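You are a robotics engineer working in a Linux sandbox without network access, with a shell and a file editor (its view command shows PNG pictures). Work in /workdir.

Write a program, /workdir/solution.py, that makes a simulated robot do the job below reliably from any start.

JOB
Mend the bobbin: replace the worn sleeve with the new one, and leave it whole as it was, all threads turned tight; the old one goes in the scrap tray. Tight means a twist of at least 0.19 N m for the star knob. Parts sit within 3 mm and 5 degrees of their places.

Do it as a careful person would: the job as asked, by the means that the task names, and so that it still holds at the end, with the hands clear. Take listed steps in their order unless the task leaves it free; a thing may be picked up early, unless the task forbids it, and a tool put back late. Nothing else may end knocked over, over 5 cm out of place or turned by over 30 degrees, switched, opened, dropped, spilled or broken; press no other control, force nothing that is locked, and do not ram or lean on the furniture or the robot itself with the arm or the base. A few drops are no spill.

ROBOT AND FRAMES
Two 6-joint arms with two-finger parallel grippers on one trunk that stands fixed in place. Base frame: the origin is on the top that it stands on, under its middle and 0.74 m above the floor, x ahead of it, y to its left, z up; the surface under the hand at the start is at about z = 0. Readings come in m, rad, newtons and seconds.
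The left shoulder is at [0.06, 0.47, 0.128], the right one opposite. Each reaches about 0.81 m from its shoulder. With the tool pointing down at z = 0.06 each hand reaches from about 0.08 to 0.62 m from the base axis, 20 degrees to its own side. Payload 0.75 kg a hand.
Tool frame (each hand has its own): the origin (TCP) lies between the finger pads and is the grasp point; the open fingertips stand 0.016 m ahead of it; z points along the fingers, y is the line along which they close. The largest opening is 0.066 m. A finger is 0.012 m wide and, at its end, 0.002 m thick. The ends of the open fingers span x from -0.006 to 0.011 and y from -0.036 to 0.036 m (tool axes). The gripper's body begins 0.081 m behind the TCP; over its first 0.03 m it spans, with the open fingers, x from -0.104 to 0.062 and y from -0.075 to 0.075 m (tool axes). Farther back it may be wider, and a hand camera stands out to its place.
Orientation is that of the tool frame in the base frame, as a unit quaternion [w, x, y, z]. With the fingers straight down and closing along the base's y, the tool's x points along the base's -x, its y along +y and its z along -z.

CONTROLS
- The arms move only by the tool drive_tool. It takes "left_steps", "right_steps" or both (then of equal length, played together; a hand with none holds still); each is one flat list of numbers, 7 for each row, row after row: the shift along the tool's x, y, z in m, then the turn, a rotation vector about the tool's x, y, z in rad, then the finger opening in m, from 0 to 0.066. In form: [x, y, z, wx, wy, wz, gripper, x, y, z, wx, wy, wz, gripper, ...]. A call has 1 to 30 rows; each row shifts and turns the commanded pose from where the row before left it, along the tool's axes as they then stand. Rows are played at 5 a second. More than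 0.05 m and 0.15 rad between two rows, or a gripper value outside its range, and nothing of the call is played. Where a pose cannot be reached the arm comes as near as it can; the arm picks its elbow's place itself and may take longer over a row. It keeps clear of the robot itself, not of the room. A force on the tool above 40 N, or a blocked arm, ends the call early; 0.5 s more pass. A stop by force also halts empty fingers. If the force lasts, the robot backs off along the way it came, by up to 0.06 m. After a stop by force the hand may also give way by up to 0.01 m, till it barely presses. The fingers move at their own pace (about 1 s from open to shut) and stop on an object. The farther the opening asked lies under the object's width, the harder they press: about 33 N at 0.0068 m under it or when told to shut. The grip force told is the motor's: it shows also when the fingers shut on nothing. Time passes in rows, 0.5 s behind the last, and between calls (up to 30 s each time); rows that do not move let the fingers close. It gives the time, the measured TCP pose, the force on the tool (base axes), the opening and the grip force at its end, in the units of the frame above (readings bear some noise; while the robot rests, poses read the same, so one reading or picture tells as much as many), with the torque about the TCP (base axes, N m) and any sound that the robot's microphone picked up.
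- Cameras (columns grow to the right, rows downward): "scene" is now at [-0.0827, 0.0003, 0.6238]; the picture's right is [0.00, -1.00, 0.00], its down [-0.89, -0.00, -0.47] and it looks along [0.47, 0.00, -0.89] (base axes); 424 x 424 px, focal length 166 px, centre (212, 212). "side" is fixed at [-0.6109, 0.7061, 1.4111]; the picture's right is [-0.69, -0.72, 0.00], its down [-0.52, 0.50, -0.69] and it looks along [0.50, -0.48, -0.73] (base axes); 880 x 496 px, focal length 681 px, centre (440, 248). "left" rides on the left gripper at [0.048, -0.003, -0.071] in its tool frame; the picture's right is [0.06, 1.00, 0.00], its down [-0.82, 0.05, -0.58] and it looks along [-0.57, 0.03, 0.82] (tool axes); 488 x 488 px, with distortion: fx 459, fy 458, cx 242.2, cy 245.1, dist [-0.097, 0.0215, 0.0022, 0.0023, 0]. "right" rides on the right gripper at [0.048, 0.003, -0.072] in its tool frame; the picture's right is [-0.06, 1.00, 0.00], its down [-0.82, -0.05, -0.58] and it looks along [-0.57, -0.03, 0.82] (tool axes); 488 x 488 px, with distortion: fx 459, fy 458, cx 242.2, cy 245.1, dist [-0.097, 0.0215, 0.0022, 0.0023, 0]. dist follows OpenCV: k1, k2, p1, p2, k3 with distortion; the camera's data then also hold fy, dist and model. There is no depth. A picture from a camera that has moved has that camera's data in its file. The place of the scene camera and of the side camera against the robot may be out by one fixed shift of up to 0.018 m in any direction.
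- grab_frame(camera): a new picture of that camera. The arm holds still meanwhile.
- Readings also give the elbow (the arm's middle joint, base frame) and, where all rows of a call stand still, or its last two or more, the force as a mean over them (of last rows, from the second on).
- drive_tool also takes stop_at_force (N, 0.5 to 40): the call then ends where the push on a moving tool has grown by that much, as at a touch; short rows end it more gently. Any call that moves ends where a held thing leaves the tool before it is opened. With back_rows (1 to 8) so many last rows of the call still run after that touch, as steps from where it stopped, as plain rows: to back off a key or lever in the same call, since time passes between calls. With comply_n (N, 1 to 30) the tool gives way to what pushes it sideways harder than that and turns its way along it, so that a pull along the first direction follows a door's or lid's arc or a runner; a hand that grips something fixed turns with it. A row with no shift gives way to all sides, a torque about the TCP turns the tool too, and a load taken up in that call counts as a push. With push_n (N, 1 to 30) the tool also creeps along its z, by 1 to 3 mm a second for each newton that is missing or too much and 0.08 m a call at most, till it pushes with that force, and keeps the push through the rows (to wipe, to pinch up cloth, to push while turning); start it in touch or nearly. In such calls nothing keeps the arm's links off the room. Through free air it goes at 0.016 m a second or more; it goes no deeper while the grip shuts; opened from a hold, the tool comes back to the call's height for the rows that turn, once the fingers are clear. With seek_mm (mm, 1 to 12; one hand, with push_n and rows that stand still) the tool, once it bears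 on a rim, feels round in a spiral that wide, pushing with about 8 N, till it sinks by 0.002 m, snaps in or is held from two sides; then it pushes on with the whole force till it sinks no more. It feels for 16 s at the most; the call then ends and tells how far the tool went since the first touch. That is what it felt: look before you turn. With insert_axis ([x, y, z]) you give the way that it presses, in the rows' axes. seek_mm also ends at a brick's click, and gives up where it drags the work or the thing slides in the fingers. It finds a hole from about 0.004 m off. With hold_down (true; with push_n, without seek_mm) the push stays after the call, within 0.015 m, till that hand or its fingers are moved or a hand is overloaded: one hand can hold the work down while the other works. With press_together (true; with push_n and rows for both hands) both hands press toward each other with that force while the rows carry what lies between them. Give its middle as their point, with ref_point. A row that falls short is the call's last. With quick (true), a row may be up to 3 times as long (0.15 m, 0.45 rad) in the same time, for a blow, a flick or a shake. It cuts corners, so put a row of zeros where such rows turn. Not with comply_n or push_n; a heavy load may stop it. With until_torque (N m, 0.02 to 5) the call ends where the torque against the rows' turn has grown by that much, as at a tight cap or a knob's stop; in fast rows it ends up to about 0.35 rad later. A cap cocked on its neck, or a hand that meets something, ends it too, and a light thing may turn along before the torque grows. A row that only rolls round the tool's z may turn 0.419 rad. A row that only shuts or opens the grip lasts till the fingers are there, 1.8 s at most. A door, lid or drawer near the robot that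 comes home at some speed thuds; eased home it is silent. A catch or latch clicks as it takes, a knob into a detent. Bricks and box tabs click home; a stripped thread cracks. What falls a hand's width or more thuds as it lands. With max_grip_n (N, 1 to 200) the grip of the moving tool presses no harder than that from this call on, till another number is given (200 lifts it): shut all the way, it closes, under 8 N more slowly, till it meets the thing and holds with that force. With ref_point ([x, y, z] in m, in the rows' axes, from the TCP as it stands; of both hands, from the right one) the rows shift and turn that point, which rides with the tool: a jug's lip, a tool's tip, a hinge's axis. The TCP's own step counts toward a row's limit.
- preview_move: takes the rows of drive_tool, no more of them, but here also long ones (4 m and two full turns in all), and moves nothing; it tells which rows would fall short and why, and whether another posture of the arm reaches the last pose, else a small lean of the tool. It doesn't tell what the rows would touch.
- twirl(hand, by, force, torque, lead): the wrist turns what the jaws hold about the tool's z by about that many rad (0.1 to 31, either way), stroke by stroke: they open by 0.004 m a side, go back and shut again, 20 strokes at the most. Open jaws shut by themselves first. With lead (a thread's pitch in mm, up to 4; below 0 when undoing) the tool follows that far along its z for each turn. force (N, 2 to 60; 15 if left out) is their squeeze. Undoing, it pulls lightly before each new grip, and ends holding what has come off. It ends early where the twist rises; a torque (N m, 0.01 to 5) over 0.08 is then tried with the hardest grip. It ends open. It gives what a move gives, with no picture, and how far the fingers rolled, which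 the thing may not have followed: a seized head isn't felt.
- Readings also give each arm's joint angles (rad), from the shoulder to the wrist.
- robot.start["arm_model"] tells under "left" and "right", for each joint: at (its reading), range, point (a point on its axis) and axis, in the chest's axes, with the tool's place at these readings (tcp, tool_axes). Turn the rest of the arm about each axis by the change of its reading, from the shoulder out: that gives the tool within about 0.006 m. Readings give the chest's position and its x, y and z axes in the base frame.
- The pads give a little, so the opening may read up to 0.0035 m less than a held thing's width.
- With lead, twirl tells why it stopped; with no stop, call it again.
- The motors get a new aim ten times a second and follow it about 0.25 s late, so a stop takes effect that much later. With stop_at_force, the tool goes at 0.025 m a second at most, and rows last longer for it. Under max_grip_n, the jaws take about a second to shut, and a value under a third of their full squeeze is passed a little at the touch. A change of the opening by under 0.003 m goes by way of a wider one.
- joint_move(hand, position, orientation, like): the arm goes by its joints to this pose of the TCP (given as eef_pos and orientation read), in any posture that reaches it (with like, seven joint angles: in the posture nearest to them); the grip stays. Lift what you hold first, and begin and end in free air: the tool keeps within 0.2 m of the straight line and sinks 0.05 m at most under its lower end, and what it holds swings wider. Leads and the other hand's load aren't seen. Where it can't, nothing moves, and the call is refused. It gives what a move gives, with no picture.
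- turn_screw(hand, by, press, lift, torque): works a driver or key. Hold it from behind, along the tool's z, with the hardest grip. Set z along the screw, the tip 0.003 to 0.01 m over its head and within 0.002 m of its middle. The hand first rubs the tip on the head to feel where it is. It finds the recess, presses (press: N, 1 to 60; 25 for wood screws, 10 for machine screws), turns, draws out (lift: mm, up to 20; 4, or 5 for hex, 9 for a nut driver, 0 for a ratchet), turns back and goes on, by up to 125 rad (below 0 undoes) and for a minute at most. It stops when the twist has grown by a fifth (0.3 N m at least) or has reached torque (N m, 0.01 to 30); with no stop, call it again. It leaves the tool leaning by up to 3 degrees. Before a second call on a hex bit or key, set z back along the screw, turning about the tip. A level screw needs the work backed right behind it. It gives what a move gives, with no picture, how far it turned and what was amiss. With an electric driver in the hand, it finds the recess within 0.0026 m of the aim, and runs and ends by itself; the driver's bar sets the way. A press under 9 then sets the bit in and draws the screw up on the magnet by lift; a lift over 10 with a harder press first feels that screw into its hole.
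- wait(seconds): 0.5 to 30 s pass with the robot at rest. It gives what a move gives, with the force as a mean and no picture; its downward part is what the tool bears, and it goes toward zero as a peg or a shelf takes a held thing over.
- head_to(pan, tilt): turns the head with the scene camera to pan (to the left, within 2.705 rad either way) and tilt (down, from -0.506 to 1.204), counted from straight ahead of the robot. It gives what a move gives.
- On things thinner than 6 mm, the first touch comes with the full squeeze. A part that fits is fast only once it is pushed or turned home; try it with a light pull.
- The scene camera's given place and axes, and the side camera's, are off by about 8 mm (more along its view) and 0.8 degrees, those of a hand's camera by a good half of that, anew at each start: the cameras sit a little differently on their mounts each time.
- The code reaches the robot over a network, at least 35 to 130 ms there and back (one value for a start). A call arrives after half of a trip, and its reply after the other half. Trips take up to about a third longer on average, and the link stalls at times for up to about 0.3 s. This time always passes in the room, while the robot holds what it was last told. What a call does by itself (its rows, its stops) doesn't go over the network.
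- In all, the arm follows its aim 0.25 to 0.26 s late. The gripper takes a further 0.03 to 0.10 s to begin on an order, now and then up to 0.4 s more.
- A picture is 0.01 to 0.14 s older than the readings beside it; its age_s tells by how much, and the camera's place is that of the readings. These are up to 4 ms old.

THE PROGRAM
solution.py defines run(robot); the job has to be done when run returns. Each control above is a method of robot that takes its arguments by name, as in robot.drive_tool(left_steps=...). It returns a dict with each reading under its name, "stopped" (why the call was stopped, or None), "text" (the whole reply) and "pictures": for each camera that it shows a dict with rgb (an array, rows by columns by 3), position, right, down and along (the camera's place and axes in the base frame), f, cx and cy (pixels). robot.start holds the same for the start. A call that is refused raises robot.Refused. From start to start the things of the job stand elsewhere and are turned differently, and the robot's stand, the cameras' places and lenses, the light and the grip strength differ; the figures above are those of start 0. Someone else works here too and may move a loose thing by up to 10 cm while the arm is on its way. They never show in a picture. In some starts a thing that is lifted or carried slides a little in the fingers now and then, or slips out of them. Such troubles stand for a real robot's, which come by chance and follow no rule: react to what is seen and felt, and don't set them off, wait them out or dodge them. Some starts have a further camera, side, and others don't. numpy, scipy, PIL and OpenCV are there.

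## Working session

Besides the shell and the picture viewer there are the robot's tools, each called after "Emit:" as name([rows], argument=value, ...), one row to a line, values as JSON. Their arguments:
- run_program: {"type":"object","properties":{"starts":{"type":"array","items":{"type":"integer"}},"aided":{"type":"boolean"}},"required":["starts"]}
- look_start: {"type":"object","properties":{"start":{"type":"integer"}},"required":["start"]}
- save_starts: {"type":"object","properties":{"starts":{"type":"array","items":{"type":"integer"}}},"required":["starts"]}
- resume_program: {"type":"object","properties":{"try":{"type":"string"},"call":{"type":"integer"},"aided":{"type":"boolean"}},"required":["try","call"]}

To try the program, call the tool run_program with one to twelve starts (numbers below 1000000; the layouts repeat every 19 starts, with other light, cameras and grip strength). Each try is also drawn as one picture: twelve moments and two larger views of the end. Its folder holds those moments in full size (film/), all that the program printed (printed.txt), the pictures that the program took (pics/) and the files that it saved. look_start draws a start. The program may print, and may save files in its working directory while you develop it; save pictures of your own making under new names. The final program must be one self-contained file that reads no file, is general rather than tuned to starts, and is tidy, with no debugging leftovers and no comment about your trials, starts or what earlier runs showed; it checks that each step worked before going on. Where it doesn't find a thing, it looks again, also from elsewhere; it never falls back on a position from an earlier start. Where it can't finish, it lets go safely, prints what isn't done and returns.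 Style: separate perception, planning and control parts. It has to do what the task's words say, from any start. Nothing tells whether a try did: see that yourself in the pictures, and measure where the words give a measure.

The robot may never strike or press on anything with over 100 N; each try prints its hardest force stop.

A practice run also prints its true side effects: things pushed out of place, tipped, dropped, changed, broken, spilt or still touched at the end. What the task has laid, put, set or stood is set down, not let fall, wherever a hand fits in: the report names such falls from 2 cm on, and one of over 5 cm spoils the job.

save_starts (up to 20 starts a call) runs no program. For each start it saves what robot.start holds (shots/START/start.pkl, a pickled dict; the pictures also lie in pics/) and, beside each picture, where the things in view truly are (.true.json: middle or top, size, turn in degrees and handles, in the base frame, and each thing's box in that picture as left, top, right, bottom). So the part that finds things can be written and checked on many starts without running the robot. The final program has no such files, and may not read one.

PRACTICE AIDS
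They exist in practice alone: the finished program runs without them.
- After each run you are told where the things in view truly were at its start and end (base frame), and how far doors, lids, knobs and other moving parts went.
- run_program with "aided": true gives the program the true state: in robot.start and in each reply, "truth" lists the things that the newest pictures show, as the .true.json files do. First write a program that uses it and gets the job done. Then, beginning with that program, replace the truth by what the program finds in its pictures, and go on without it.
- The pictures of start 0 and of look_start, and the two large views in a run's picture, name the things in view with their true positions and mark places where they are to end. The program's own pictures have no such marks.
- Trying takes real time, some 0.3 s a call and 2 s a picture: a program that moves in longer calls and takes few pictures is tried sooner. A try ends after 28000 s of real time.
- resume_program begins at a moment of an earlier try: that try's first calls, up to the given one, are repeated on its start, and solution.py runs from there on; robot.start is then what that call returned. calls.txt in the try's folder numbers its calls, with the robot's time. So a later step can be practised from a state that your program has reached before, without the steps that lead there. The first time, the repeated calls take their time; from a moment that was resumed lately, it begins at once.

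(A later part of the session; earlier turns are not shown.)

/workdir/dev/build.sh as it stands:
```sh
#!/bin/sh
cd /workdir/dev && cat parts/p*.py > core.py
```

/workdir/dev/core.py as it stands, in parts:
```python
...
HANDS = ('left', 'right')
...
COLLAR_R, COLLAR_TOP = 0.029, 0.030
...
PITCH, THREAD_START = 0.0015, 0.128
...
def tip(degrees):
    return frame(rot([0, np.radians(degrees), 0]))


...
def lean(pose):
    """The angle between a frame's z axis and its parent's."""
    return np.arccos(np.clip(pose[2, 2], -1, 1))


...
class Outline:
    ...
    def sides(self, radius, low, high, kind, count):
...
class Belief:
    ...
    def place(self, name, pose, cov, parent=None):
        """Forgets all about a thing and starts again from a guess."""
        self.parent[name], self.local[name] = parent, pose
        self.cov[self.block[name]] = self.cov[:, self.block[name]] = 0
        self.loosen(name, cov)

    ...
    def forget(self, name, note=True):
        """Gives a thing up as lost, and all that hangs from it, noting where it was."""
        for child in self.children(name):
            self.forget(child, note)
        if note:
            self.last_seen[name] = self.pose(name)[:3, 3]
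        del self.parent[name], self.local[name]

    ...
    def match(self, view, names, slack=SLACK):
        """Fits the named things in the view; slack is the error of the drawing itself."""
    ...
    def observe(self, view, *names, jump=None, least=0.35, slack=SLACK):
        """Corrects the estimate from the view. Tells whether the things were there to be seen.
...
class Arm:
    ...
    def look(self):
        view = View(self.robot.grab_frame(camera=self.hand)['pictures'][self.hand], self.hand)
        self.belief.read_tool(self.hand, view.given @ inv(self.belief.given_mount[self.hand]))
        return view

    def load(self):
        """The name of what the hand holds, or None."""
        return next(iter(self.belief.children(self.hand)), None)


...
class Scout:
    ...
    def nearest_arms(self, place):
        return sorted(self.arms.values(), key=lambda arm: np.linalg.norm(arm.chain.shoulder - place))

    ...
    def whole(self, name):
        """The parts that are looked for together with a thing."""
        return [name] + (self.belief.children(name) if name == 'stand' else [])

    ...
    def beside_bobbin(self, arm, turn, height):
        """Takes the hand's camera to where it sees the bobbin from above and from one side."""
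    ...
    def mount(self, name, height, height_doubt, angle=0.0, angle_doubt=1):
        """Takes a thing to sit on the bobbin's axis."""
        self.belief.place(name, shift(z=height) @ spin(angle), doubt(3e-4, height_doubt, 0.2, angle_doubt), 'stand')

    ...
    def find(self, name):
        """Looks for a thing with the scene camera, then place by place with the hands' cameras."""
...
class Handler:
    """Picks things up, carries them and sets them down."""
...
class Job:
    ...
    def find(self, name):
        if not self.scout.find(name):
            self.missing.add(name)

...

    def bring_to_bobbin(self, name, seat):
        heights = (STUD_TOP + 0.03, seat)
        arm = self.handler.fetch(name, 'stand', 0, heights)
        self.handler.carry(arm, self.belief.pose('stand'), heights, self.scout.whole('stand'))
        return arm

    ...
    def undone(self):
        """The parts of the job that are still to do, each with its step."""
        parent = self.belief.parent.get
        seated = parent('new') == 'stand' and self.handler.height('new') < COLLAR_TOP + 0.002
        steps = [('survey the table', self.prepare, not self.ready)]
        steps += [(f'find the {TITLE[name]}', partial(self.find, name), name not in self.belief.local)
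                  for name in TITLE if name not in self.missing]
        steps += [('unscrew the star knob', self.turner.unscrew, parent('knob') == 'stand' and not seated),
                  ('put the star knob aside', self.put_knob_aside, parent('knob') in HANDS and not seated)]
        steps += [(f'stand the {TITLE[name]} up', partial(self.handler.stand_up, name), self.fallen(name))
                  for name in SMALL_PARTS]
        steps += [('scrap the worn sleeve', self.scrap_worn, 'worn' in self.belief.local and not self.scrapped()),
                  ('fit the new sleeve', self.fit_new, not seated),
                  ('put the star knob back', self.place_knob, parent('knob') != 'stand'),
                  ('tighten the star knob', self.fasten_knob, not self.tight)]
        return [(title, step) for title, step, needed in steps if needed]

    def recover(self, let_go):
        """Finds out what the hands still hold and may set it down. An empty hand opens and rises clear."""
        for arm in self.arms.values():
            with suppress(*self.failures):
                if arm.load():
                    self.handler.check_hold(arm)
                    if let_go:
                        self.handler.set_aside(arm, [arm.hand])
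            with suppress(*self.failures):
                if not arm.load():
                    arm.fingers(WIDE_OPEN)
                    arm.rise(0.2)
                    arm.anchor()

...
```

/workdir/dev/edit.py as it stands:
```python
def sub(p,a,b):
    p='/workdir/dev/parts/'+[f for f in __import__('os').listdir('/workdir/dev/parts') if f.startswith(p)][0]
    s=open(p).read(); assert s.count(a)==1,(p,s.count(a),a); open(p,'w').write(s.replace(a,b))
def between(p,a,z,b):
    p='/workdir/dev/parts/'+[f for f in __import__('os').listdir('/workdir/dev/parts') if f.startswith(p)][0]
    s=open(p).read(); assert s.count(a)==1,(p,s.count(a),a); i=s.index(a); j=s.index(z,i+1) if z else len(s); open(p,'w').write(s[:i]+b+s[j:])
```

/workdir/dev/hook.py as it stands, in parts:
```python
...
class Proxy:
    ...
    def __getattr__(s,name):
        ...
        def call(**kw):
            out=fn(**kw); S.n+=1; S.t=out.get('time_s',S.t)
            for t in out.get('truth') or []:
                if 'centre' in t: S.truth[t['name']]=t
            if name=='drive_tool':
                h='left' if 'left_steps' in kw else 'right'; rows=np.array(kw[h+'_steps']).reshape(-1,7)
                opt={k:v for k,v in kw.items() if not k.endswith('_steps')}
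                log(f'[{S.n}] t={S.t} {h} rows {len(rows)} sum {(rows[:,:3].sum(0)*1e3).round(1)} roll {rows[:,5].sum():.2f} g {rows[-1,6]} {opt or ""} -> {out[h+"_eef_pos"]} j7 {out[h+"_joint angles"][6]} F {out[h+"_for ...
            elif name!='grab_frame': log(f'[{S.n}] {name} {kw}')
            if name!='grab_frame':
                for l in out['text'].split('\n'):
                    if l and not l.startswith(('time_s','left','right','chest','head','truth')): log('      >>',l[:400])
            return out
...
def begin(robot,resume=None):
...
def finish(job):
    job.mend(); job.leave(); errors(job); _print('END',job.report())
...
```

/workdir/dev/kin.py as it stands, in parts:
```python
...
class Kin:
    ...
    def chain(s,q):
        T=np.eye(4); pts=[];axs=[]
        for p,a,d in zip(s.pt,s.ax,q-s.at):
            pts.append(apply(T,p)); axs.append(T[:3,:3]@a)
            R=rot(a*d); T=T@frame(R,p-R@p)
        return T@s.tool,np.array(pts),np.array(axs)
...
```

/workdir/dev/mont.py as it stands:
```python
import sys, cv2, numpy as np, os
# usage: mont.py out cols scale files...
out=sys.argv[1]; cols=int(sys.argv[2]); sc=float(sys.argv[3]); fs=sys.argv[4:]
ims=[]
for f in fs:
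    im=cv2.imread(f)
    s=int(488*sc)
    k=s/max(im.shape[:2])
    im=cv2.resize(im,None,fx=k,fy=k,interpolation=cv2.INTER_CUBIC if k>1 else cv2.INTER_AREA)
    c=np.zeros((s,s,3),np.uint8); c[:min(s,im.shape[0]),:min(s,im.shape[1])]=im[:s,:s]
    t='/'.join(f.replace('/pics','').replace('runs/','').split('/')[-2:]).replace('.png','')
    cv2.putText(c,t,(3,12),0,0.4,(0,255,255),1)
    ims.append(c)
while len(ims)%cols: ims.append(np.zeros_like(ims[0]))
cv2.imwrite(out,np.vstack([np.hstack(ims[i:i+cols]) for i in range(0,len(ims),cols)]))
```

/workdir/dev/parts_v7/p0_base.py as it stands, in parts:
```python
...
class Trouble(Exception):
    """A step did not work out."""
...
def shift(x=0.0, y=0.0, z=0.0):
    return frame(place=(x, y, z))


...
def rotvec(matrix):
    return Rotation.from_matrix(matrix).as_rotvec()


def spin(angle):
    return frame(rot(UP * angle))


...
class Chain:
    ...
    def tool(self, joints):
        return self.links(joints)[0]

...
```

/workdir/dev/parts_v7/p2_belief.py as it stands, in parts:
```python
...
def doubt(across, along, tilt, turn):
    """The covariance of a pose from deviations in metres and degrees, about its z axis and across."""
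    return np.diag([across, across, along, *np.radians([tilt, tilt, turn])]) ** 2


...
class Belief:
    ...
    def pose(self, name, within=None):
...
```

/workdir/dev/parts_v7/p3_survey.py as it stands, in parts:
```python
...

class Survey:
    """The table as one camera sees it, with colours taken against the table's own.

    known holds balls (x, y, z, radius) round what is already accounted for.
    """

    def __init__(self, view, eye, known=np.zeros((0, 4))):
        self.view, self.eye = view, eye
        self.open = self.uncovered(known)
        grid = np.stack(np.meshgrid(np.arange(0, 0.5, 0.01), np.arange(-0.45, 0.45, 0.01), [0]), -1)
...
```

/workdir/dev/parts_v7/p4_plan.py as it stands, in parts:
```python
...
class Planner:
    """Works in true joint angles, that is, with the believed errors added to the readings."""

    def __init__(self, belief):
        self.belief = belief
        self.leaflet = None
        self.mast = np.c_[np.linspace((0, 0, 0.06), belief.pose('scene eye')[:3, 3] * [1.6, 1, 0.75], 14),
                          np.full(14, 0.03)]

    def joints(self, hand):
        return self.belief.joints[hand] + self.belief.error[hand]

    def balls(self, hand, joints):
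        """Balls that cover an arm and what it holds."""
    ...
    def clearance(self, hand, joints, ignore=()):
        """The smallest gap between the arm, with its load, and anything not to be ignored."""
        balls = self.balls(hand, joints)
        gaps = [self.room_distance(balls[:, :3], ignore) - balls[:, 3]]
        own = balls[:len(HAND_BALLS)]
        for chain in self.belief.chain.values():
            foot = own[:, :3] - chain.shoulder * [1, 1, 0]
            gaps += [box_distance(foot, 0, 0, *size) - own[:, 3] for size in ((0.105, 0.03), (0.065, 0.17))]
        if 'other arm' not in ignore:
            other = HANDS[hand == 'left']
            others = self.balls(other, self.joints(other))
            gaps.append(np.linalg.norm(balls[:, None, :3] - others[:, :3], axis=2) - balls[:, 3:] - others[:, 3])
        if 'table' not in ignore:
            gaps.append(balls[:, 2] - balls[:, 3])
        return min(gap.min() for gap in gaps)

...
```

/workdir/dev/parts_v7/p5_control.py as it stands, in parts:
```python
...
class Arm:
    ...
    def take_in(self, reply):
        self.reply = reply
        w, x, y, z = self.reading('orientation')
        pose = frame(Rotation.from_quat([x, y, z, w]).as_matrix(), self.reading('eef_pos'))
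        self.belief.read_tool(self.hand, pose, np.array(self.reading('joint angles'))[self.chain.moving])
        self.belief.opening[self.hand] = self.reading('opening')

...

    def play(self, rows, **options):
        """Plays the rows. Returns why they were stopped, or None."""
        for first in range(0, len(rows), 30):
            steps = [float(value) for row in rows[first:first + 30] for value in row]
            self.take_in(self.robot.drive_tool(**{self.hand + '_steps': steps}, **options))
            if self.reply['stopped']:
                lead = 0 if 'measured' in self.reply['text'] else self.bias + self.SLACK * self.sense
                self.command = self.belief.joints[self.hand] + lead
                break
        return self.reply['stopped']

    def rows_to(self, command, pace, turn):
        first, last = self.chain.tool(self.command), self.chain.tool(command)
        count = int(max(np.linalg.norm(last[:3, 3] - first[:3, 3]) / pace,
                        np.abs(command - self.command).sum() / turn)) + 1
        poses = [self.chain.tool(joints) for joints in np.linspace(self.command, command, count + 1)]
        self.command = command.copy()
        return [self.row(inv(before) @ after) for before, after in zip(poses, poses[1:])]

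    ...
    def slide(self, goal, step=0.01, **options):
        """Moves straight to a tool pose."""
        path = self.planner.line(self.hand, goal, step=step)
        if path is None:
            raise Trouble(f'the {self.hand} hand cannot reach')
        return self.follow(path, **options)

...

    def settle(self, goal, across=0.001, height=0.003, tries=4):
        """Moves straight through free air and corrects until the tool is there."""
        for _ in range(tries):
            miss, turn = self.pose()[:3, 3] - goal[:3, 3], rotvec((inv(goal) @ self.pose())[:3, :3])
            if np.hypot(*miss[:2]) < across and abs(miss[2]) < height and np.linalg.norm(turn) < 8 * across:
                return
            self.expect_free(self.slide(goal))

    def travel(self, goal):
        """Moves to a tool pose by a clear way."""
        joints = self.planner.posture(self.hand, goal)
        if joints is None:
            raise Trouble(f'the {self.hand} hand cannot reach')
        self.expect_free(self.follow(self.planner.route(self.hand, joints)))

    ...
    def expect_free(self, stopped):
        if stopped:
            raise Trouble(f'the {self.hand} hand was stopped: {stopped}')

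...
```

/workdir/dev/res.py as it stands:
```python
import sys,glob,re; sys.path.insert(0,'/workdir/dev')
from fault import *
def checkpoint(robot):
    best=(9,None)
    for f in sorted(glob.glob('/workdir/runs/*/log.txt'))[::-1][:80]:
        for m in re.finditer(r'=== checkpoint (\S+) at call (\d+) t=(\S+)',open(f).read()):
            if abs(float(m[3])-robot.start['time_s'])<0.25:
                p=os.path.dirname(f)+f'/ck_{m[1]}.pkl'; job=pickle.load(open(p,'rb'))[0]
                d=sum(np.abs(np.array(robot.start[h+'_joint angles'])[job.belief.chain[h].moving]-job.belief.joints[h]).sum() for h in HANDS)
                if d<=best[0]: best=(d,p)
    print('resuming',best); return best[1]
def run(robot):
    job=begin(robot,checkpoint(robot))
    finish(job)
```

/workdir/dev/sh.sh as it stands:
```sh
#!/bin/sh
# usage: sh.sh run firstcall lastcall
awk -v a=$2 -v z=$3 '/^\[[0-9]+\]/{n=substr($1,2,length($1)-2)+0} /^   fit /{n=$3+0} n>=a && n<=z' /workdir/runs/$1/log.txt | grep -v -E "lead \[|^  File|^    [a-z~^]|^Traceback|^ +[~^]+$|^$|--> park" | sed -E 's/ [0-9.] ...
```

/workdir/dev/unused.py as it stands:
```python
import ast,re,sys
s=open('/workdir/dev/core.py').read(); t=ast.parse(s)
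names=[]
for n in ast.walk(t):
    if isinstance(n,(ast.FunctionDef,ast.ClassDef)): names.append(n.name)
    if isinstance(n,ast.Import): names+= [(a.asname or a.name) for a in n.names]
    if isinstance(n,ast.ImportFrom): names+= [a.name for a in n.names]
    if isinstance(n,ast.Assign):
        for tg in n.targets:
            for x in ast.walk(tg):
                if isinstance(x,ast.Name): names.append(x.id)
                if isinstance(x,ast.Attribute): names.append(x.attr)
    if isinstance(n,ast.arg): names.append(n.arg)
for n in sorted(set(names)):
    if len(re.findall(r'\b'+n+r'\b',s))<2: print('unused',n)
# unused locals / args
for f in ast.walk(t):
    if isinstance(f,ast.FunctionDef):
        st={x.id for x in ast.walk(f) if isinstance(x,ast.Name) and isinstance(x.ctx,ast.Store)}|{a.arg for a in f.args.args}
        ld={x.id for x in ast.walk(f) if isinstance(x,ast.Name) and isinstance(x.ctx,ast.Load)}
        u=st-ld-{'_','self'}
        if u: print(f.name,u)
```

```bash
cd /workdir; python3 - <<'E'
import sys; sys.path.insert(0,'dev')
from edit import *
# --- control: a row that falls short is a stop
between('p5',"    def play(self, rows, **options):","    def rows_to(",'''    def play(self, rows, **options):
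        """Plays the rows. Returns why they were stopped or fell short, or None."""
        for first in range(0, len(rows), 30):
            steps = [float(value) for row in rows[first:first + 30] for value in row]
            self.take_in(self.robot.drive_tool(**{self.hand + '_steps': steps}, **options))
            stopped, text = self.reply['stopped'], self.reply['text']
            if self.hand + ' hand out of reach' in text:
                self.planner.dead_ends[self.hand].append(self.pose())
                stopped = stopped or 'it can go no farther'
            if stopped:
                lead = 0 if 'measured' in text else self.bias + self.SLACK * self.sense
                self.command = self.belief.joints[self.hand] + lead
                return stopped
        return None

''')
between('p5',"    def settle(self, goal","    def travel(self, goal)",'''    def is_at(self, goal, across, height):
        miss, turn = self.pose()[:3, 3] - goal[:3, 3], rotvec((inv(goal) @ self.pose())[:3, :3])
        return np.hypot(*miss[:2]) < across and abs(miss[2]) < height and np.linalg.norm(turn) < 8 * across

    def settle(self, goal, across=0.001, height=0.003):
        """Moves straight through free air and corrects until the tool is there."""
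        for _ in range(4):
            if self.is_at(goal, across, height):
                return
            self.expect_free(self.slide(goal))
        if not self.is_at(goal, 0.008, 0.008):
            raise Trouble(f'the {self.hand} hand does not get where it should')

''')
# --- planning: keep away from poses at which an arm came to a halt
sub('p4','''    """Works in true joint angles, that is, with the believed errors added to the readings."""
''','''    """Works in true joint angles, that is, with the believed errors added to the readings.

    dead_ends holds the tool poses at which the robot would not let a hand go on.
    """
''')
sub('p4','''        self.leaflet = None
''','''        self.leaflet, self.dead_ends = None, {hand: [] for hand in HANDS}
''')
sub('p4','''        if 'other arm' not in ignore:
''','''        for end in self.dead_ends[hand]:
            apart = inv(end) @ self.belief.chain[hand].tool(joints)
            gaps.append(max(np.linalg.norm(apart[:3, 3]), 0.14 * np.linalg.norm(rotvec(apart[:3, :3]))) - 0.05)
        if 'other arm' not in ignore:
''')
# --- perception: how a part may sit loose on the bobbin
sub('p3','''class Survey:
''','''def perches(name):
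    """The ways in which a part may sit loose on the bobbin, each with its doubt. The knob may sit askew."""
    if name != 'knob':
        return [(shift(z=height), doubt(3e-4, 0.01, 0.2, 15)) for height in (COLLAR_TOP, 0.06, 0.09, 0.11)]
    askew = [spin(angle) @ shift(x=0.005, z=THREAD_START + 0.002) @ tip(24) for angle in np.radians(range(0, 360, 45))]
    return [(shift(z=THREAD_START), doubt(3e-4, 0.003, 0.2, 15))] + [(pose, doubt(0.004, 0.003, 7, 15)) for pose in askew]


class Survey:
''')
E
grep -n "def fell_back" -A22 dev/parts/*.py | head -30; grep -n "def undone" -B3 dev/parts/*.py
```

```text
dev/parts/p6_job.py:141:    def fell_back(self, name):
dev/parts/p6_job.py-142-        """Whether a thing that was lost over the bobbin has come to sit on it."""
dev/parts/p6_job.py-143-        stand = self.belief.pose('stand')[:3, 3]
dev/parts/p6_job.py-144-        if np.linalg.norm((self.belief.last_seen.get(name, stand + 1) - stand)[:2]) > 0.03:
dev/parts/p6_job.py-145-            return False
dev/parts/p6_job.py-146-        arm = next(arm for arm in self.nearest_arms(stand) if not arm.load())
dev/parts/p6_job.py-147-        if not self.beside_bobbin(arm, 0, 0.25):
dev/parts/p6_job.py-148-            return False
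dev/parts/p6_job.py-149-        self.see_bobbin(arm)
dev/parts/p6_job.py-150-        view = arm.look()
dev/parts/p6_job.py-151-        for height in (THREAD_START,) if name == 'knob' else (COLLAR_TOP, 0.06, 0.09, 0.11):
dev/parts/p6_job.py-152-            self.mount(name, height, 0.003 if name == 'knob' else 0.01, 0, 15)
dev/parts/p6_job.py-153-            if self.belief.observe(view, name, least=0.5):
dev/parts/p6_job.py-154-                return True
dev/parts/p6_job.py-155-        self.belief.forget(name, note=False)
dev/parts/p6_job.py-156-        return False
dev/parts/p6_job.py-157-
dev/parts/p6_job.py-158-    def find(self, name):
dev/parts/p6_job.py-159-        """Looks for a thing with the scene camera, then place by place with the hands' cameras."""
dev/parts/p6_job.py-160-        if name in SMALL_PARTS and self.fell_back(name):
dev/parts/p6_job.py-161-            return True
dev/parts/p6_job.py-162-        for arm in self.arms.values():
dev/parts/p6_job.py-163-            arm.park()
dev/parts/p6_job.py-566-            self.turner.unscrew()
dev/parts/p6_job.py-567-            raise Trouble('the star knob did not run down its thread')
dev/parts/p6_job.py-568-
dev/parts/p6_job.py:569:    def undone(self):
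```

```bash
cd /workdir; python3 - <<'E'
import sys; sys.path.insert(0,'dev')
from edit import *
sub('p3','''    askew = [spin(angle) @ shift(x=0.005, z=THREAD_START + 0.002) @ tip(24) for angle in np.radians(range(0, 360, 45))]
    return [(shift(z=THREAD_START), doubt(3e-4, 0.003, 0.2, 15))] + [(pose, doubt(0.004, 0.003, 7, 15)) for pose in askew]
''','''    askew = shift(x=0.005, z=THREAD_START + 0.002) @ tip(24)
    return ([(shift(z=THREAD_START), doubt(3e-4, 0.003, 0.2, 15))]
            + [(spin(angle) @ askew, doubt(0.004, 0.003, 7, 15)) for angle in np.radians(range(0, 360, 45))])
''')
sub('p6','''        view = arm.look()
        for height in (THREAD_START,) if name == 'knob' else (COLLAR_TOP, 0.06, 0.09, 0.11):
            self.mount(name, height, 0.003 if name == 'knob' else 0.01, 0, 15)
            if self.belief.observe(view, name, least=0.5):
                return True
        self.belief.forget(name, note=False)
''','''        view, trials = arm.look(), []
        for pose, cov in perches(name):
            self.belief.place(name, pose, cov, 'stand')
            fit = self.belief.match(view, [name])
            if fit and fit.support > 0.5:
                trials.append((fit.merit, pose, cov))
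        if trials:
            self.belief.place(name, *max(trials, key=lambda trial: trial[0])[1:], 'stand')
            return self.belief.observe(view, name)
        self.belief.forget(name, note=False)
''')
sub('p6','''    def bring_to_bobbin(self, name, seat):
''','''    def knob_loose(self):
        """Whether the knob is on its stud, but too high to be held by the thread."""
        return self.belief.parent.get('knob') == 'stand' and self.handler.height('knob') > THREAD_START - 0.004

    def bring_to_bobbin(self, name, seat):
''')
sub('p6','''        steps += [('unscrew the star knob', self.turner.unscrew, parent('knob') == 'stand' and not seated),
''','''        steps += [('straighten the star knob', partial(self.bring_to_bobbin, 'knob', THREAD_START), askew),
                  ('unscrew the star knob', self.turner.unscrew, parent('knob') == 'stand' and not seated),
''')
sub('p6','''        steps = [('survey the table', self.prepare, not self.ready)]
''','''        askew = self.knob_loose() and lean(self.belief.local['knob']) > 0.12
        steps = [('survey the table', self.prepare, not self.ready)]
''')
sub('p6','''        """Finds out what the hands still hold and may set it down. An empty hand opens and rises clear."""
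''','''        """Finds out what the hands still hold and may set it down. An empty hand opens and rises clear.

        A knob that sat loose on its stud may have been upset, and is looked for anew.
        """
        if self.knob_loose():
            self.belief.forget('knob')
''')
E
bash dev/build.sh; awk 'length>120' dev/core.py; python3 dev/unused.py
cat > dev/res2.py <<'E'
import sys; sys.path.insert(0,'/workdir/dev')
from res import *
def run(robot):
    job=begin(robot,checkpoint(robot))
    job.planner.dead_ends={h:[] for h in HANDS}
    _leave=Handler.leave_on_bobbin; done=[]
    def leave(self,arm):
        if arm.load()=='knob' and not done:
            done.append(1); arm.slide(shift(z=0.009)@arm.pose()); arm.slide(shift(*OFF)@arm.pose()); log('#### OFF', self.belief.pose('knob','stand')[:3,3])
        _leave(self,arm)
    Handler.leave_on_bobbin=leave
    finish(job)
OFF=(0.006,0.005,0)
E
cp dev/res2.py solution.py
```

```text
(no output)
```

Emit:
resume_program(try="045_start112", call=235, aided=true)

```text
start 112: the program ran to its end; ended at 1176 s after 150 calls; force stops 0; side effects: none; picture: runs/048_start112/film.png
truly, at the start (base frame, m): new sleeve middle [0.138, -0.171, 0.044], turned -14.0 degrees; star knob middle [0.215, -0.03, 0.135], turned -90.0 degrees; worn sleeve middle [0.215, -0.03, 0.074], turned -90.0 degrees; drum scrap top [0.215, 0.2, 0.004], turned -87.0 degrees; leaflet middle [0.411, -0.323, 0.133], turned -87.0 degrees; scrap tray middle [0.215, 0.2, 0.018], turned -87.0 degrees; bobbin stand middle [0.215, -0.03, 0.067], turned -90.0 degrees
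truly, at the end (base frame, m): new sleeve middle [0.215, -0.029, 0.074], turned -134.0 degrees; star knob middle [0.222, -0.022, 0.144], turned -12.0 degrees; worn sleeve middle [0.22, 0.205, 0.048], turned -119.0 degrees; drum scrap top [0.215, 0.2, 0.004], turned -87.0 degrees; leaflet middle [0.411, -0.323, 0.133], turned -87.0 degrees; scrap tray middle [0.215, 0.2, 0.018], turned -87.0 degrees
resuming (np.float64(0.02691515568866167), '/workdir/runs/045_start112/ck_09_put_the_star_knob_back.pkl')
[call 285 t=612.0] Could not put the star knob back this time: the star knob did not stay on the bobbin
[call 385 t=1176.1] END Not done: find the star knob, put the star knob back, tighten the star knob.
```

```bash
cd /workdir; dev/sh.sh 048_start112 280 295 210 | head -70; ls runs/048_start112/fit | grep jpg | awk -F_ '$1>=285 && $1<=292' | tr '\n' ' '
```

```text
 fit left 280 knob 0.68 n=86 each [0.68] |u| 0.3 [-0.1 0. -0. ][0.1 0.3 0. ]
 fit left 280 knob 0.68 n=86 each [0.68] |u| 0.1 [-0.1 -0. 0. ][-0. 0.4 0.1]
 knob: [ 0.2129 -0.0278 0.145 ] tilt 0.04 yaw 79 | in left: [-0.8 -0.5 23.4] ax [ 0.006 0.001 -1. ] | true [0.215, -0.029, 0.144] tilt 0 yaw -10.0
 fit left 280 stand+new 0.81 n=134 each [0.88, 0.77] |u| 0.3 [-0.1 -0. 0. ][-0. -0. 0.1] [ 0.1 -0.1 0. ][-0. 0. 0.]
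 stand: [ 0.2129 -0.0279 0.0674] tilt 0.19 yaw -0 | true [0.215, -0.029, 0.067] tilt 0 yaw -90.0
 new: [ 0.2128 -0.0279 0.0739] tilt 0.16 yaw -118 | in stand: [-0.2 -0. 29.1] ax [0.002 0.001 1. ] | true [0.215, -0.029, 0.074] tilt 0 yaw -134.0
 REL knob bottom [ 0.2 0.1 128.1] tilt [ 0.2 -0. ] | true mid [ 0. 0. 128.] tilt 0
[281] t=607.1 left rows 3 sum [-1. 2.3 -2.4] roll 0.00 g 0.0 -> [0.2121, -0.0347, 0.1571] j7 -0.915 F [-1.3, 5.9, -4.2] T [-0.13, -0.11, -0.03] op 0.036 26.2 
[282] t=608.3 left rows 3 sum [ 8.2 1.3 -6.6] roll 0.00 g 0.0 -> [0.214, -0.0314, 0.1556] j7 -0.918 F [5.3, -17.1, 2.1] T [0.24, 0.12, 0.0] op 0.036 26.3 
#### OFF [0.0013 0.004 0.1331]
--> leave_on_bobbin left
[283] t=609.9 left rows 3 sum [0. 0. 0.] roll 0.00 g 0.066 {'max_grip_n': 25} -> [0.214, -0.0311, 0.157] j7 -0.92 F [3.3, -13.7, 1.4] T [0.07, 0.1, 0.02] op 0.0661 0.0 
[284] t=612.0 left rows 8 sum [ -0.6 1.5 -44.7] roll 0.00 g 0.066 -> [0.2154, -0.0302, 0.2144] j7 -0.925 F [-1.6, 5.5, -1.1] T [-0.13, -0.08, 0.03] op 0.0661 0.0 
 fit left 285 stand+knob+new 0.30 n=270 each [0.86, 0.06, 0.39] |u| 0.6 [-0.2 -0. -0.1][-0. 0. -0.] [ 0.1 0.1 -1. ][0. 0. 0.2] [ 0.1 -0.1 -0.1][-0. -0. -0.]
 stand: [ 0.2129 -0.0279 0.0674] tilt 0.19 yaw -0 | true [0.215, -0.029, 0.067] tilt 0 yaw -90.0
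 knob: [ 0.2127 -0.0278 0.15 ] tilt 0.19 yaw 79 | in stand: [ 0. 0. 133.1] ax [0. 0. 1.] | true [0.222, -0.022, 0.144] tilt 29 yaw -12.0
 new: [ 0.2128 -0.0279 0.0739] tilt 0.16 yaw -118 | in stand: [-0.2 -0. 29.1] ax [0.002 0.001 1. ] | true [0.215, -0.029, 0.074] tilt 0 yaw -134.0
 NOT SEEN
 fit left 285 knob 0.07 n=140 each [0.07] |u| 0.7 [ 0.4 -0.1 -1.1][ 0. -0. 0.6]
 fit left 285 knob 0.11 n=143 each [0.11] |u| 0.9 [ 0.1 -0.6 -4.3][-0. -0.2 -3.7]
 knob: [ 0.2127 -0.0278 0.15 ] tilt 0.19 yaw 79 | in stand: [ 0. 0. 133.1] ax [0. 0. 1.] | true [0.222, -0.022, 0.144] tilt 29 yaw -12.0
 NOT SEEN
 _leave(self,arm)
core.Trouble: the star knob did not stay on the bobbin
=== end 01_put_the_star_knob_back cpu 21.3
!!! Could not put the star knob back this time: the star knob did not stay on the bobbin
--> recover 
[286] t=615.1 left rows 3 sum [0. 0. 0.] roll 0.00 g 0.066 {'max_grip_n': 25} -> [0.2155, -0.0302, 0.2142] j7 -0.925 F [-1.2, 4.6, -2.5] T [-0.11, -0.09, 0.03] op 0.0661 0.1 
[287] joint_move {'hand': 'left', 'position': [0.21663540582036148, -0.02955860835502272, 0.22258649417956572], 'orientation': [0.028960180655522385, 0.8896976338873057, 0.4556266520783167, -0.00194476415891333
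[288] t=617.0 right rows 3 sum [0. 0. 0.] roll 0.00 g 0.066 {'max_grip_n': 25} -> [0.2662, -0.4778, 0.3312] j7 0.047 F [-0.5, -0.1, 0.8] T [0.0, 0.03, 0.02] op 0.066 0.1 
[289] joint_move {'hand': 'right', 'position': [0.26730691188765776, -0.47701405512269335, 0.3340583096794551], 'orientation': [0.024227007356152554, 0.024899363891234844, 0.9989944129614796, -0.028341430170785
=== checkpoint 02_find_the_star_knob at call 289 t=617.8
STEP 02_find_the_star_knob call 289
--> find knob
--> fell_back knob
--> travel [0.26 0.47 0.328]
[290] t=624.4 left rows 30 sum [ 334.9 148.4 -119.9] roll -1.33 g 0.066 -> [0.3596, 0.2916, 0.3233] j7 -0.328 F [7.1, -4.9, 4.8] T [0.07, 0.1, -0.01] op 0.0661 0.1 
[291] t=629.8 left rows 24 sum [163.7 119.8 -8.8] roll -0.95 g 0.066 -> [0.2645, 0.4692, 0.3292] j7 0.089 F [5.3, 0.2, 3.9] T [-0.05, -0.2, -0.02] op 0.0661 0.1 
--> travel [ 0.203 -0.056 0.251]
[292] t=636.4 right rows 30 sum [-191.8 362.9 49.4] roll -1.10 g 0.066 -> [0.2536, -0.1037, 0.2652] j7 0.047 F [-5.1, -8.4, -4.8] T [-0.18, 0.15, 0.01] op 0.066 0.1 
[293] t=638.5 right rows 8 sum [-23.1 70.2 16.2] roll -0.16 g 0.066 -> [0.2024, -0.0506, 0.2454] j7 0.045 F [-3.0, -10.5, -5.9] T [0.13, -0.03, 0.0] op 0.066 0.1 
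 fit right 294 stand+new 0.47 n=300 each [0.45, 0.49] |u| 1.2 [-1.3 1. -0.7][0. 0.2 0.1] [-0.6 -1.5 -0.6][-0.2 -0. 0.1]
 fit right 294 stand+new 0.48 n=300 each [0.46, 0.49] |u| 1.0 [-1.3 1. -1.2][-0. 0.2 0.2] [-0.6 -1.5 -1.1][-0.2 -0.1 0.2]
 stand: [ 0.2128 -0.0278 0.0674] tilt 0.19 yaw -0 | true [0.215, -0.029, 0.067] tilt 0 yaw -90.0
 new: [ 0.2127 -0.0277 0.074 ] tilt 0.16 yaw -118 | in stand: [-0.2 0. 29.1] ax [0.002 0.001 1. ] | true [0.215, -0.029, 0.074] tilt 0 yaw -134.0
 fit right 295 knob 0.14 n=144 each [0.14] |u| 0.7 [-0.1 0. -0.1][ -0. -0. -10.9]
 fit right 295 knob 0.41 n=148 each [0.41] |u| 3.1 [-5. -0.6 0.3][-17.6 0.7 18.5]
 fit right 295 knob 0.40 n=148 each [0.4] |u| 1.7 [-2.3 -0.3 -1.7][ 1.1 2.8 -21.1]
 fit right 295 knob 0.43 n=150 each [0.43] |u| 3.2 [-2.6 -1.8 -2.9][20.3 -2. -3.5]
 fit right 295 knob 0.21 n=140 each [0.21] |u| 3.4 [-8.8 -2.7 -1.4][ 13.7 -10.5 -4.9]
 fit right 295 knob 0.20 n=143 each [0.2] |u| 1.8 [-4.7 2.9 -0.8][-5.8 -3.8 -6. ]
 fit right 295 knob 0.22 n=137 each [0.22] |u| 1.1 [-2.9 1. -0.7][-4.9 0.8 5. ]
 fit right 295 knob 0.25 n=148 each [0.25] |u| 1.6 [-2.6 -0.7 -1.1][7.9 3.8 7.7]
 fit right 295 knob 0.15 n=144 each [0.15] |u| 0.9 [-3.3 -1.2 -0.5][0.9 1.3 1.8]
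<-- fell_back = False
--> travel [ 0.26 -0.47 0.328]
285_041_stand+knob+new.jpg 285_042_knob.jpg 285_043_knob.jpg 
```

```bash
cd /workdir; python3 dev/mont.py pics/m.png 3 1.1 runs/048_start112/fit/294_*jpg $(ls runs/048_start112/fit/295_*.jpg | head -4)
```

```text
(no output)
```

View /workdir/pics/m.png

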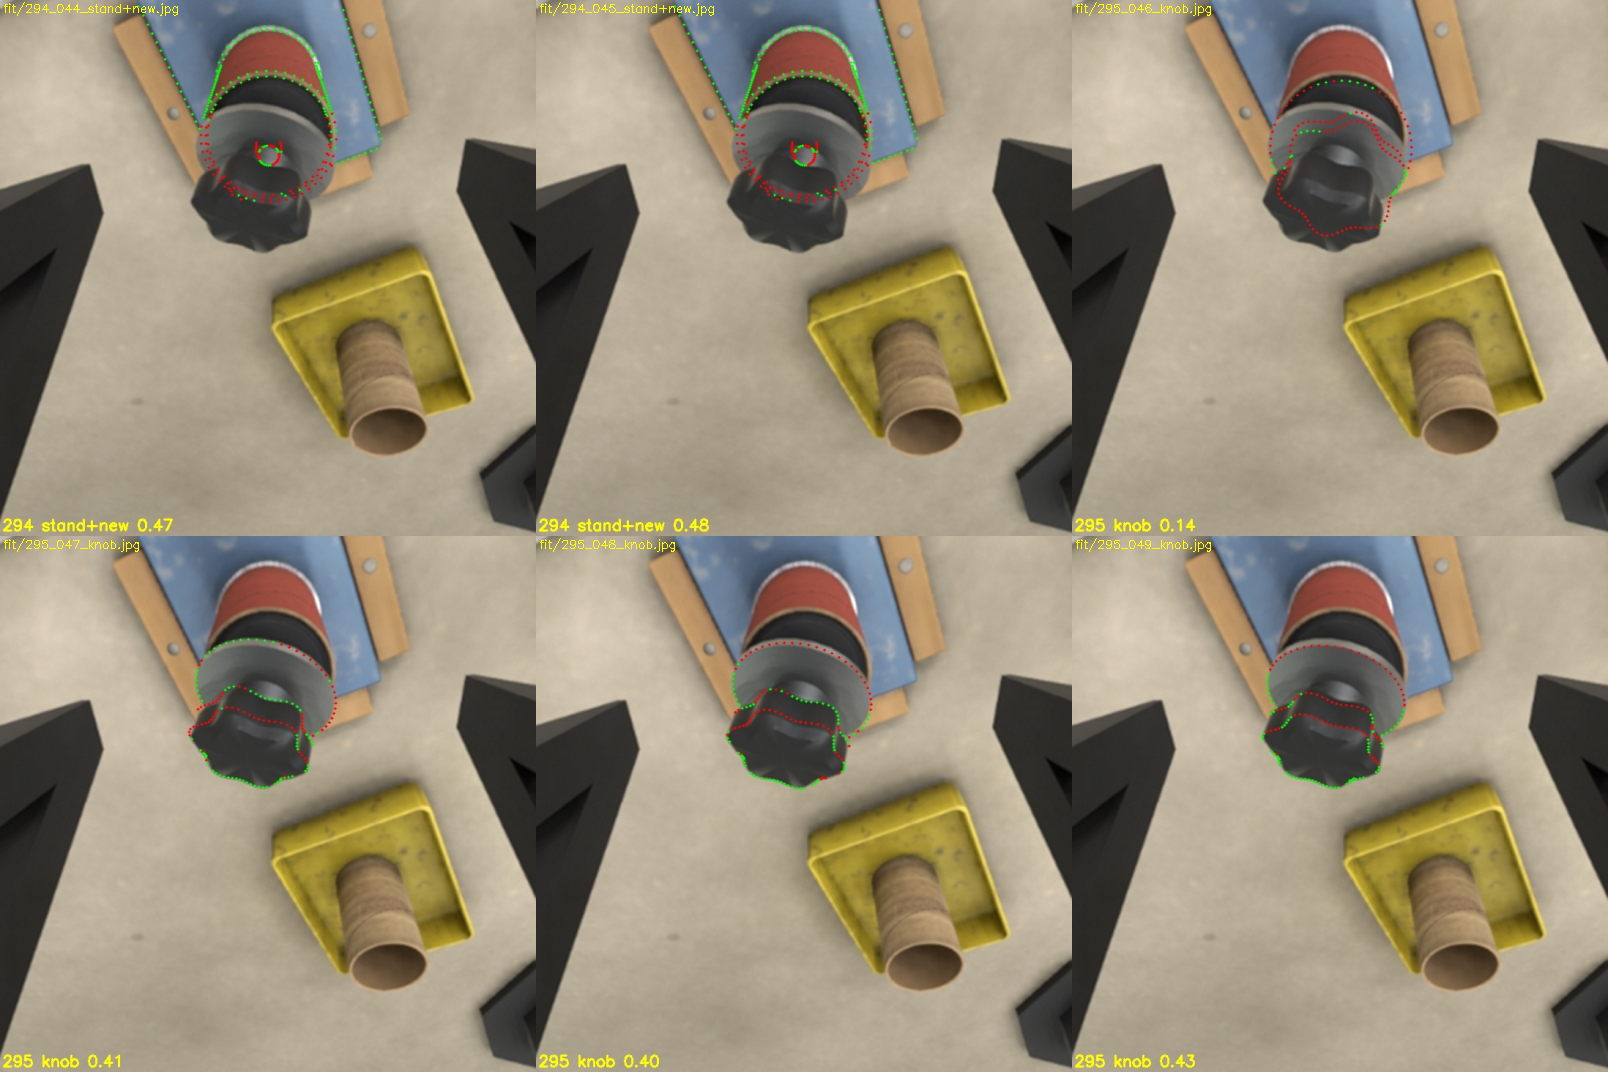

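```bash
cd /workdir; python3 - <<'E'
import sys; sys.path.insert(0,'dev')
from edit import *
between('p6','''    def fell_back(self, name):''','''    def find(self, name):
        """Looks''','''    def perched(self, view, name):
        """Tries each way in which a part may sit loose on the bobbin, and keeps the best fit."""
        trials = []
        for pose, cov in perches(name):
            self.belief.place(name, pose, cov, 'stand')
            fit = self.belief.match(view, [name])
            if fit and fit.support > 0.5:
                trials.append((fit.merit, pose, cov))
        if trials:
            self.belief.place(name, *max(trials, key=lambda trial: trial[0])[1:], 'stand')
            return self.belief.observe(view, name)
        self.belief.forget(name, note=False)
        return False

    def fell_back(self, name):
        """Whether a part that was lost over the bobbin has come to sit on it, as seen from up to three sides."""
        stand = self.belief.pose('stand')[:3, 3]
        if np.linalg.norm((self.belief.last_seen.get(name, stand + 1) - stand)[:2]) > 0.03:
            return False
        arm = next(arm for arm in self.nearest_arms(stand) if not arm.load())
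        for turn in (0, 2, -2):
            if self.beside_bobbin(arm, turn, 0.25):
                view = arm.look()
                self.belief.observe(view, *self.whole('stand'))
                if self.perched(view, name):
                    return True
        return False

''')
E
bash dev/build.sh; awk 'length>120' dev/core.py; python3 dev/unused.py; sed -i 's/^    job.planner.dead_ends=.*/    job.planner.dead_ends=getattr(job.planner,"dead_ends",{h:[] for h in HANDS})/' dev/res2.py; cp dev/res.py solution.py
```

```text
(no output)
```

Emit:
resume_program(try="048_start112", call=289, aided=true)

```text
start 112: the program ran to its end; ended at 943 s after 156 calls; force stops 0; side effects: none; picture: runs/049_start112/film.png
truly, at the start (base frame, m): new sleeve middle [0.138, -0.171, 0.044], turned -14.0 degrees; star knob middle [0.215, -0.03, 0.135], turned -90.0 degrees; worn sleeve middle [0.215, -0.03, 0.074], turned -90.0 degrees; drum scrap top [0.215, 0.2, 0.004], turned -87.0 degrees; leaflet middle [0.411, -0.323, 0.133], turned -87.0 degrees; scrap tray middle [0.215, 0.2, 0.018], turned -87.0 degrees; bobbin stand middle [0.215, -0.03, 0.067], turned -90.0 degrees
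truly, at the end (base frame, m): new sleeve middle [0.215, -0.029, 0.074], turned -134.0 degrees; star knob middle [0.215, -0.029, 0.135], turned -27.0 degrees; worn sleeve middle [0.22, 0.205, 0.048], turned -119.0 degrees; drum scrap top [0.215, 0.2, 0.004], turned -87.0 degrees; leaflet middle [0.411, -0.323, 0.133], turned -87.0 degrees; scrap tray middle [0.215, 0.2, 0.018], turned -87.0 degrees
resuming (np.float64(0.014265842566853764), '/workdir/runs/048_start112/ck_02_find_the_star_knob.pkl')
[call 445 t=942.6] END The bobbin is mended.
```

```bash
cd /workdir; grep STEP runs/049_start112/log.txt; dev/sh.sh 049_start112 289 345 170 | grep -E "^-->|^<--|knob:|REL|STEP|fit .* knob|NOT" | head -70
```

```text
STEP 01_find_the_star_knob call 289
STEP 02_straighten_the_star_knob call 297
STEP 03_put_the_star_knob_back call 313
STEP 04_tighten_the_star_knob call 333
--> travel [ 0.203 -0.056 0.251]
 fit right 294 knob 0.15 n=144 each [0.15] |u| 0.7 [-0.1 -0. -0.3][ 0. -0. -10.6]
 fit right 294 knob 0.35 n=148 each [0.35] |u| 2.9 [-3.7 0.4 -0.8][-16.9 0.2 18.4]
 fit right 294 knob 0.40 n=149 each [0.4] |u| 1.7 [-3. -0.1 -1.5][ 0.9 3.1 -21.1]
 fit right 294 knob 0.42 n=150 each [0.42] |u| 3.2 [-2.5 -1.7 -3.1][20.3 -1.9 -3.6]
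 fit right 294 knob 0.16 n=141 each [0.16] |u| 3.2 [-7.3 -4.4 0.3][ 5.3 -15. 9.9]
 fit right 294 knob 0.20 n=144 each [0.2] |u| 1.8 [-4.9 2.9 -0.4][-5.7 -3.9 -6.7]
 fit right 294 knob 0.27 n=145 each [0.27] |u| 1.4 [-2.6 0.9 -1.4][-6.7 2.5 -8.7]
 fit right 294 knob 0.26 n=147 each [0.26] |u| 1.6 [-2.5 -0.7 -1. ][8. 3.8 8.1]
 fit right 294 knob 0.16 n=144 each [0.16] |u| 0.9 [-3. -1.1 -1.4][0.1 0.9 3. ]
--> travel [ 0.242 -0.025 0.251]
 fit right 297 knob 0.04 n=141 each [0.04] |u| 0.5 [-0. -0. 0.1][ 0. -0. 7.3]
 fit right 297 knob 0.70 n=142 each [0.7] |u| 3.2 [-2.6 1.3 -1.5][-19.7 0.7 17.5]
 fit right 297 knob 0.70 n=142 each [0.7] |u| 1.8 [-2.3 -0.6 -1.4][ -0.6 4.9 -22.9]
 fit right 297 knob 0.71 n=142 each [0.71] |u| 3.1 [-3.4 -2. -1.8][20.2 -2. -3.7]
 fit right 297 knob 0.11 n=147 each [0.11] |u| 0.6 [ 0.1 -1.6 -0.5][-1.8 -1.6 -2.8]
 fit right 297 knob 0.09 n=140 each [0.09] |u| 0.9 [-0.7 -3. -1.3][-1.1 -1.3 -1.4]
 fit right 297 knob 0.12 n=150 each [0.12] |u| 1.4 [ 1.4 3.3 -0.4][2.4 5.6 9.4]
 fit right 297 knob 0.15 n=144 each [0.15] |u| 2.5 [-5.9 2.2 -1.8][-11.4 -3.2 -10.4]
 fit right 297 knob 0.36 n=147 each [0.36] |u| 4.4 [-6.6 5.9 -3. ][-20.8 -14.7 1.6]
 fit right 297 knob 0.70 n=142 each [0.7] |u| 1.8 [-2.3 -0.6 -1.4][ -0.6 4.9 -22.9]
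 knob: [ 0.2202 -0.0211 0.1446] tilt 28.84 yaw 19 | in stand: [ 2. 1.3 129.7] ax [0.346 0.337 0.876] | true [0.222, -0.022, 0.144] tilt 29 yaw -12.0
<-- fell_back = True
<-- find = True
STEP 02_straighten_the_star_knob call 297
--> fetch knob stand 0 (0.163, 0.128)
--> study_bobbin left
--> take left knob [0. 0. 0.028]
--> travel [ 0.26 -0.47 0.328]
--> travel [0.25 0.008 0.221]
 knob: [ 0.2195 -0.021 0.1447] tilt 28.86 yaw 19 | in stand: [ 1.7 1.3 129.8] ax [0.345 0.338 0.876] | true [0.222, -0.022, 0.144] tilt 29 yaw -12.0
 knob: [ 0.2193 -0.0212 0.1448] tilt 28.92 yaw 19 | in stand: [ 1.7 1.3 129.9] ax [0.346 0.338 0.875] | true [0.222, -0.022, 0.144] tilt 29 yaw -12.0
 knob: [ 0.2196 -0.0211 0.145 ] tilt 28.83 yaw 19 | in stand: [ 1.8 1.3 130.1] ax [0.346 0.336 0.876] | true [0.222, -0.022, 0.144] tilt 29 yaw -12.0
 fit left 310 knob 0.51 n=92 each [0.51] |u| 1.2 [ 0.6 -0.5 0.3][ 0.8 -0.2 -0.1]
 fit left 310 knob 0.56 n=90 each [0.56] |u| 0.8 [ 0.5 -0.3 0.2][ 1.4 0.1 -0.1]
 knob: [ 0.2198 -0.0214 0.1453] tilt 28.36 yaw 19 | in left: [-0.2 -0.2 26.4] ax [ 0.015 -0.018 -1. ] | true [0.223, -0.022, 0.144] tilt 29 yaw -12.0
--> draw_off left
 fit left 312 knob 0.68 n=90 each [0.68] |u| 0.2 [-0.1 -0. 0.1][0. 0.1 0.1]
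 fit left 312 knob 0.69 n=90 each [0.69] |u| 0.1 [-0.1 -0. 0.1][0.1 0.2 0.2]
 knob: [ 0.2117 -0.0273 0.1642] tilt 0.30 yaw 19 | in left: [-0.1 -0.2 26.4] ax [ 0.013 -0.019 -1. ] | true [0.214, -0.028, 0.163] tilt 1 yaw -11.0
 REL knob bottom [ -1.2 0.1 147.6] tilt [0.4 0.1] | true mid [ -1. 1. 147.] tilt 1
--> carry left [ 0.213 -0.028 0.001] (0.163, 0.128) 
--> draw_off left
--> travel [ 0.212 -0.027 0.19 ]
STEP 03_put_the_star_knob_back call 313
--> fetch knob stand 0 (0.163, 0.128)
--> carry left [ 0.213 -0.028 0.001] (0.163, 0.128) 
--> draw_off left
--> travel [ 0.212 -0.027 0.19 ]
--> enter left 0.133 0.0035
 fit left 315 knob 0.68 n=89 each [0.68] |u| 0.1 [-0. -0. 0.][-0. 0. 0.1]
 fit left 315 knob 0.68 n=89 each [0.68] |u| 0.0 [-0. -0. 0.][-0. 0. 0.1]
 knob: [ 0.2125 -0.0275 0.1793] tilt 0.17 yaw 20 | in left: [-0.1 -0.2 26.2] ax [ 0.012 -0.019 -1. ] | true [0.215, -0.028, 0.178] tilt 1 yaw -10.0
 REL knob bottom [ 0.1 0.4 162.6] tilt [0.2 0. ] | true mid [ 0. 1. 162.] tilt 1
 fit left 317 knob 0.67 n=89 each [0.67] |u| 0.1 [ 0. 0. -0.][-0. 0. -0.]
 fit left 317 knob 0.67 n=89 each [0.67] |u| 0.0 [ 0. 0. -0.][ 0. 0.1 -0. ]
 knob: [ 0.2118 -0.0295 0.1785] tilt 0.57 yaw 20 | in left: [-0.1 -0.2 26.3] ax [ 0.012 -0.019 -1. ] | true [0.214, -0.03, 0.177] tilt 1 yaw -10.0
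 REL knob bottom [ -0.5 -1.8 161.7] tilt [-0.1 0.4] | true mid [ -1. -1. 161.] tilt 1
 fit left 320 knob 0.68 n=89 each [0.68] |u| 0.1 [-0. 0. 0.][ 0. -0.1 0. ]
 fit left 320 knob 0.68 n=89 each [0.68] |u| 0.0 [-0. -0. 0.][ 0. -0.1 0.1]
 knob: [ 0.212 -0.0279 0.1545] tilt 0.66 yaw 20 | in left: [-0.1 -0.2 26.2] ax [ 0.013 -0.019 -1. ] | true [0.215, -0.029, 0.153] tilt 1 yaw -10.0
 REL knob bottom [ -0.4 0.2 137.4] tilt [-0. -0.8] | true mid [ 0. 0. 137.] tilt 1
 fit left 322 knob 0.67 n=89 each [0.67] |u| 0.0 [ 0. -0. -0.][ 0. -0. 0.]
 fit left 322 knob 0.67 n=89 each [0.67] |u| 0.0 [ 0. -0. -0.][ 0. -0. 0.]
 knob: [ 0.2122 -0.0279 0.1527] tilt 0.63 yaw 20 | in left: [-0.1 -0.2 26.2] ax [ 0.013 -0.019 -1. ] | true [0.215, -0.029, 0.151] tilt 1 yaw -10.0
 REL knob bottom [ -0.2 0.2 135.8] tilt [-0.1 -0.7] | true mid [ 0. 0. 135.] tilt 1
 fit left 324 knob 0.66 n=89 each [0.66] |u| 0.0 [-0. -0. -0.][-0. 0. -0.]
 fit left 324 knob 0.66 n=89 each [0.66] |u| 0.0 [-0. -0. -0.][-0. 0. -0.]
 knob: [ 0.2123 -0.0276 0.15 ] tilt 0.67 yaw 20 | in left: [-0.1 -0.2 26.2] ax [ 0.013 -0.019 -1. ] | true [0.215, -0.028, 0.148] tilt 1 yaw -10.0
 REL knob bottom [ -0.2 0.4 133.1] tilt [-0.1 -0.8] | true mid [ 0. 1. 132.] tilt 1
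```

```bash
cd /workdir; grep -E "STEP|checkpoint" runs/041_start53/log.txt | head -12; python3 - <<'E'
s=open('dev/res.py').read()
s=s.replace("    job=begin(robot,checkpoint(robot))\n","    job=begin(robot,checkpoint(robot))\n    job.planner.dead_ends=getattr(job.planner,'dead_ends',{h:[] for h in HANDS})\n")
open('dev/res.py','w').write(s)
h=open('dev/hook.py').read()
h=h.replace("if l and not l.startswith(","if 'out of reach' in l or l and not l.startswith(")
open('dev/hook.py','w').write(h)
E
cp dev/res.py solution.py; grep -n "dead_ends" dev/core.py
```

```text
=== checkpoint 01_find_the_star_knob at call 100 t=0
STEP 01_find_the_star_knob call 100
=== checkpoint 02_stand_the_star_knob_up at call 107 t=255.0
STEP 02_stand_the_star_knob_up call 107
=== checkpoint 03_find_the_star_knob at call 133 t=310.4
STEP 03_find_the_star_knob call 133
=== checkpoint 04_stand_the_star_knob_up at call 139 t=329.9
STEP 04_stand_the_star_knob_up call 139
=== checkpoint 05_stand_the_star_knob_up at call 162 t=391.4
STEP 05_stand_the_star_knob_up call 162
=== checkpoint 06_find_the_star_knob at call 185 t=441.6
STEP 06_find_the_star_knob call 185
911:    dead_ends holds the tool poses at which the robot would not let a hand go on.
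916:        self.leaflet, self.dead_ends = None, {hand: [] for hand in HANDS}
988:        for end in self.dead_ends[hand]:
1207:                self.planner.dead_ends[self.hand].append(self.pose())
```

```bash
cd /workdir; grep -E " 25[45]\.[0-9] s" runs/041_start53/calls.txt; head -3 runs/041_start53/calls.txt
```

```text
106 255.0 s drive_tool
107 255.1 s grab_frame
1 2.5 s drive_tool
2 9.1 s drive_tool
3 12.0 s drive_tool
```

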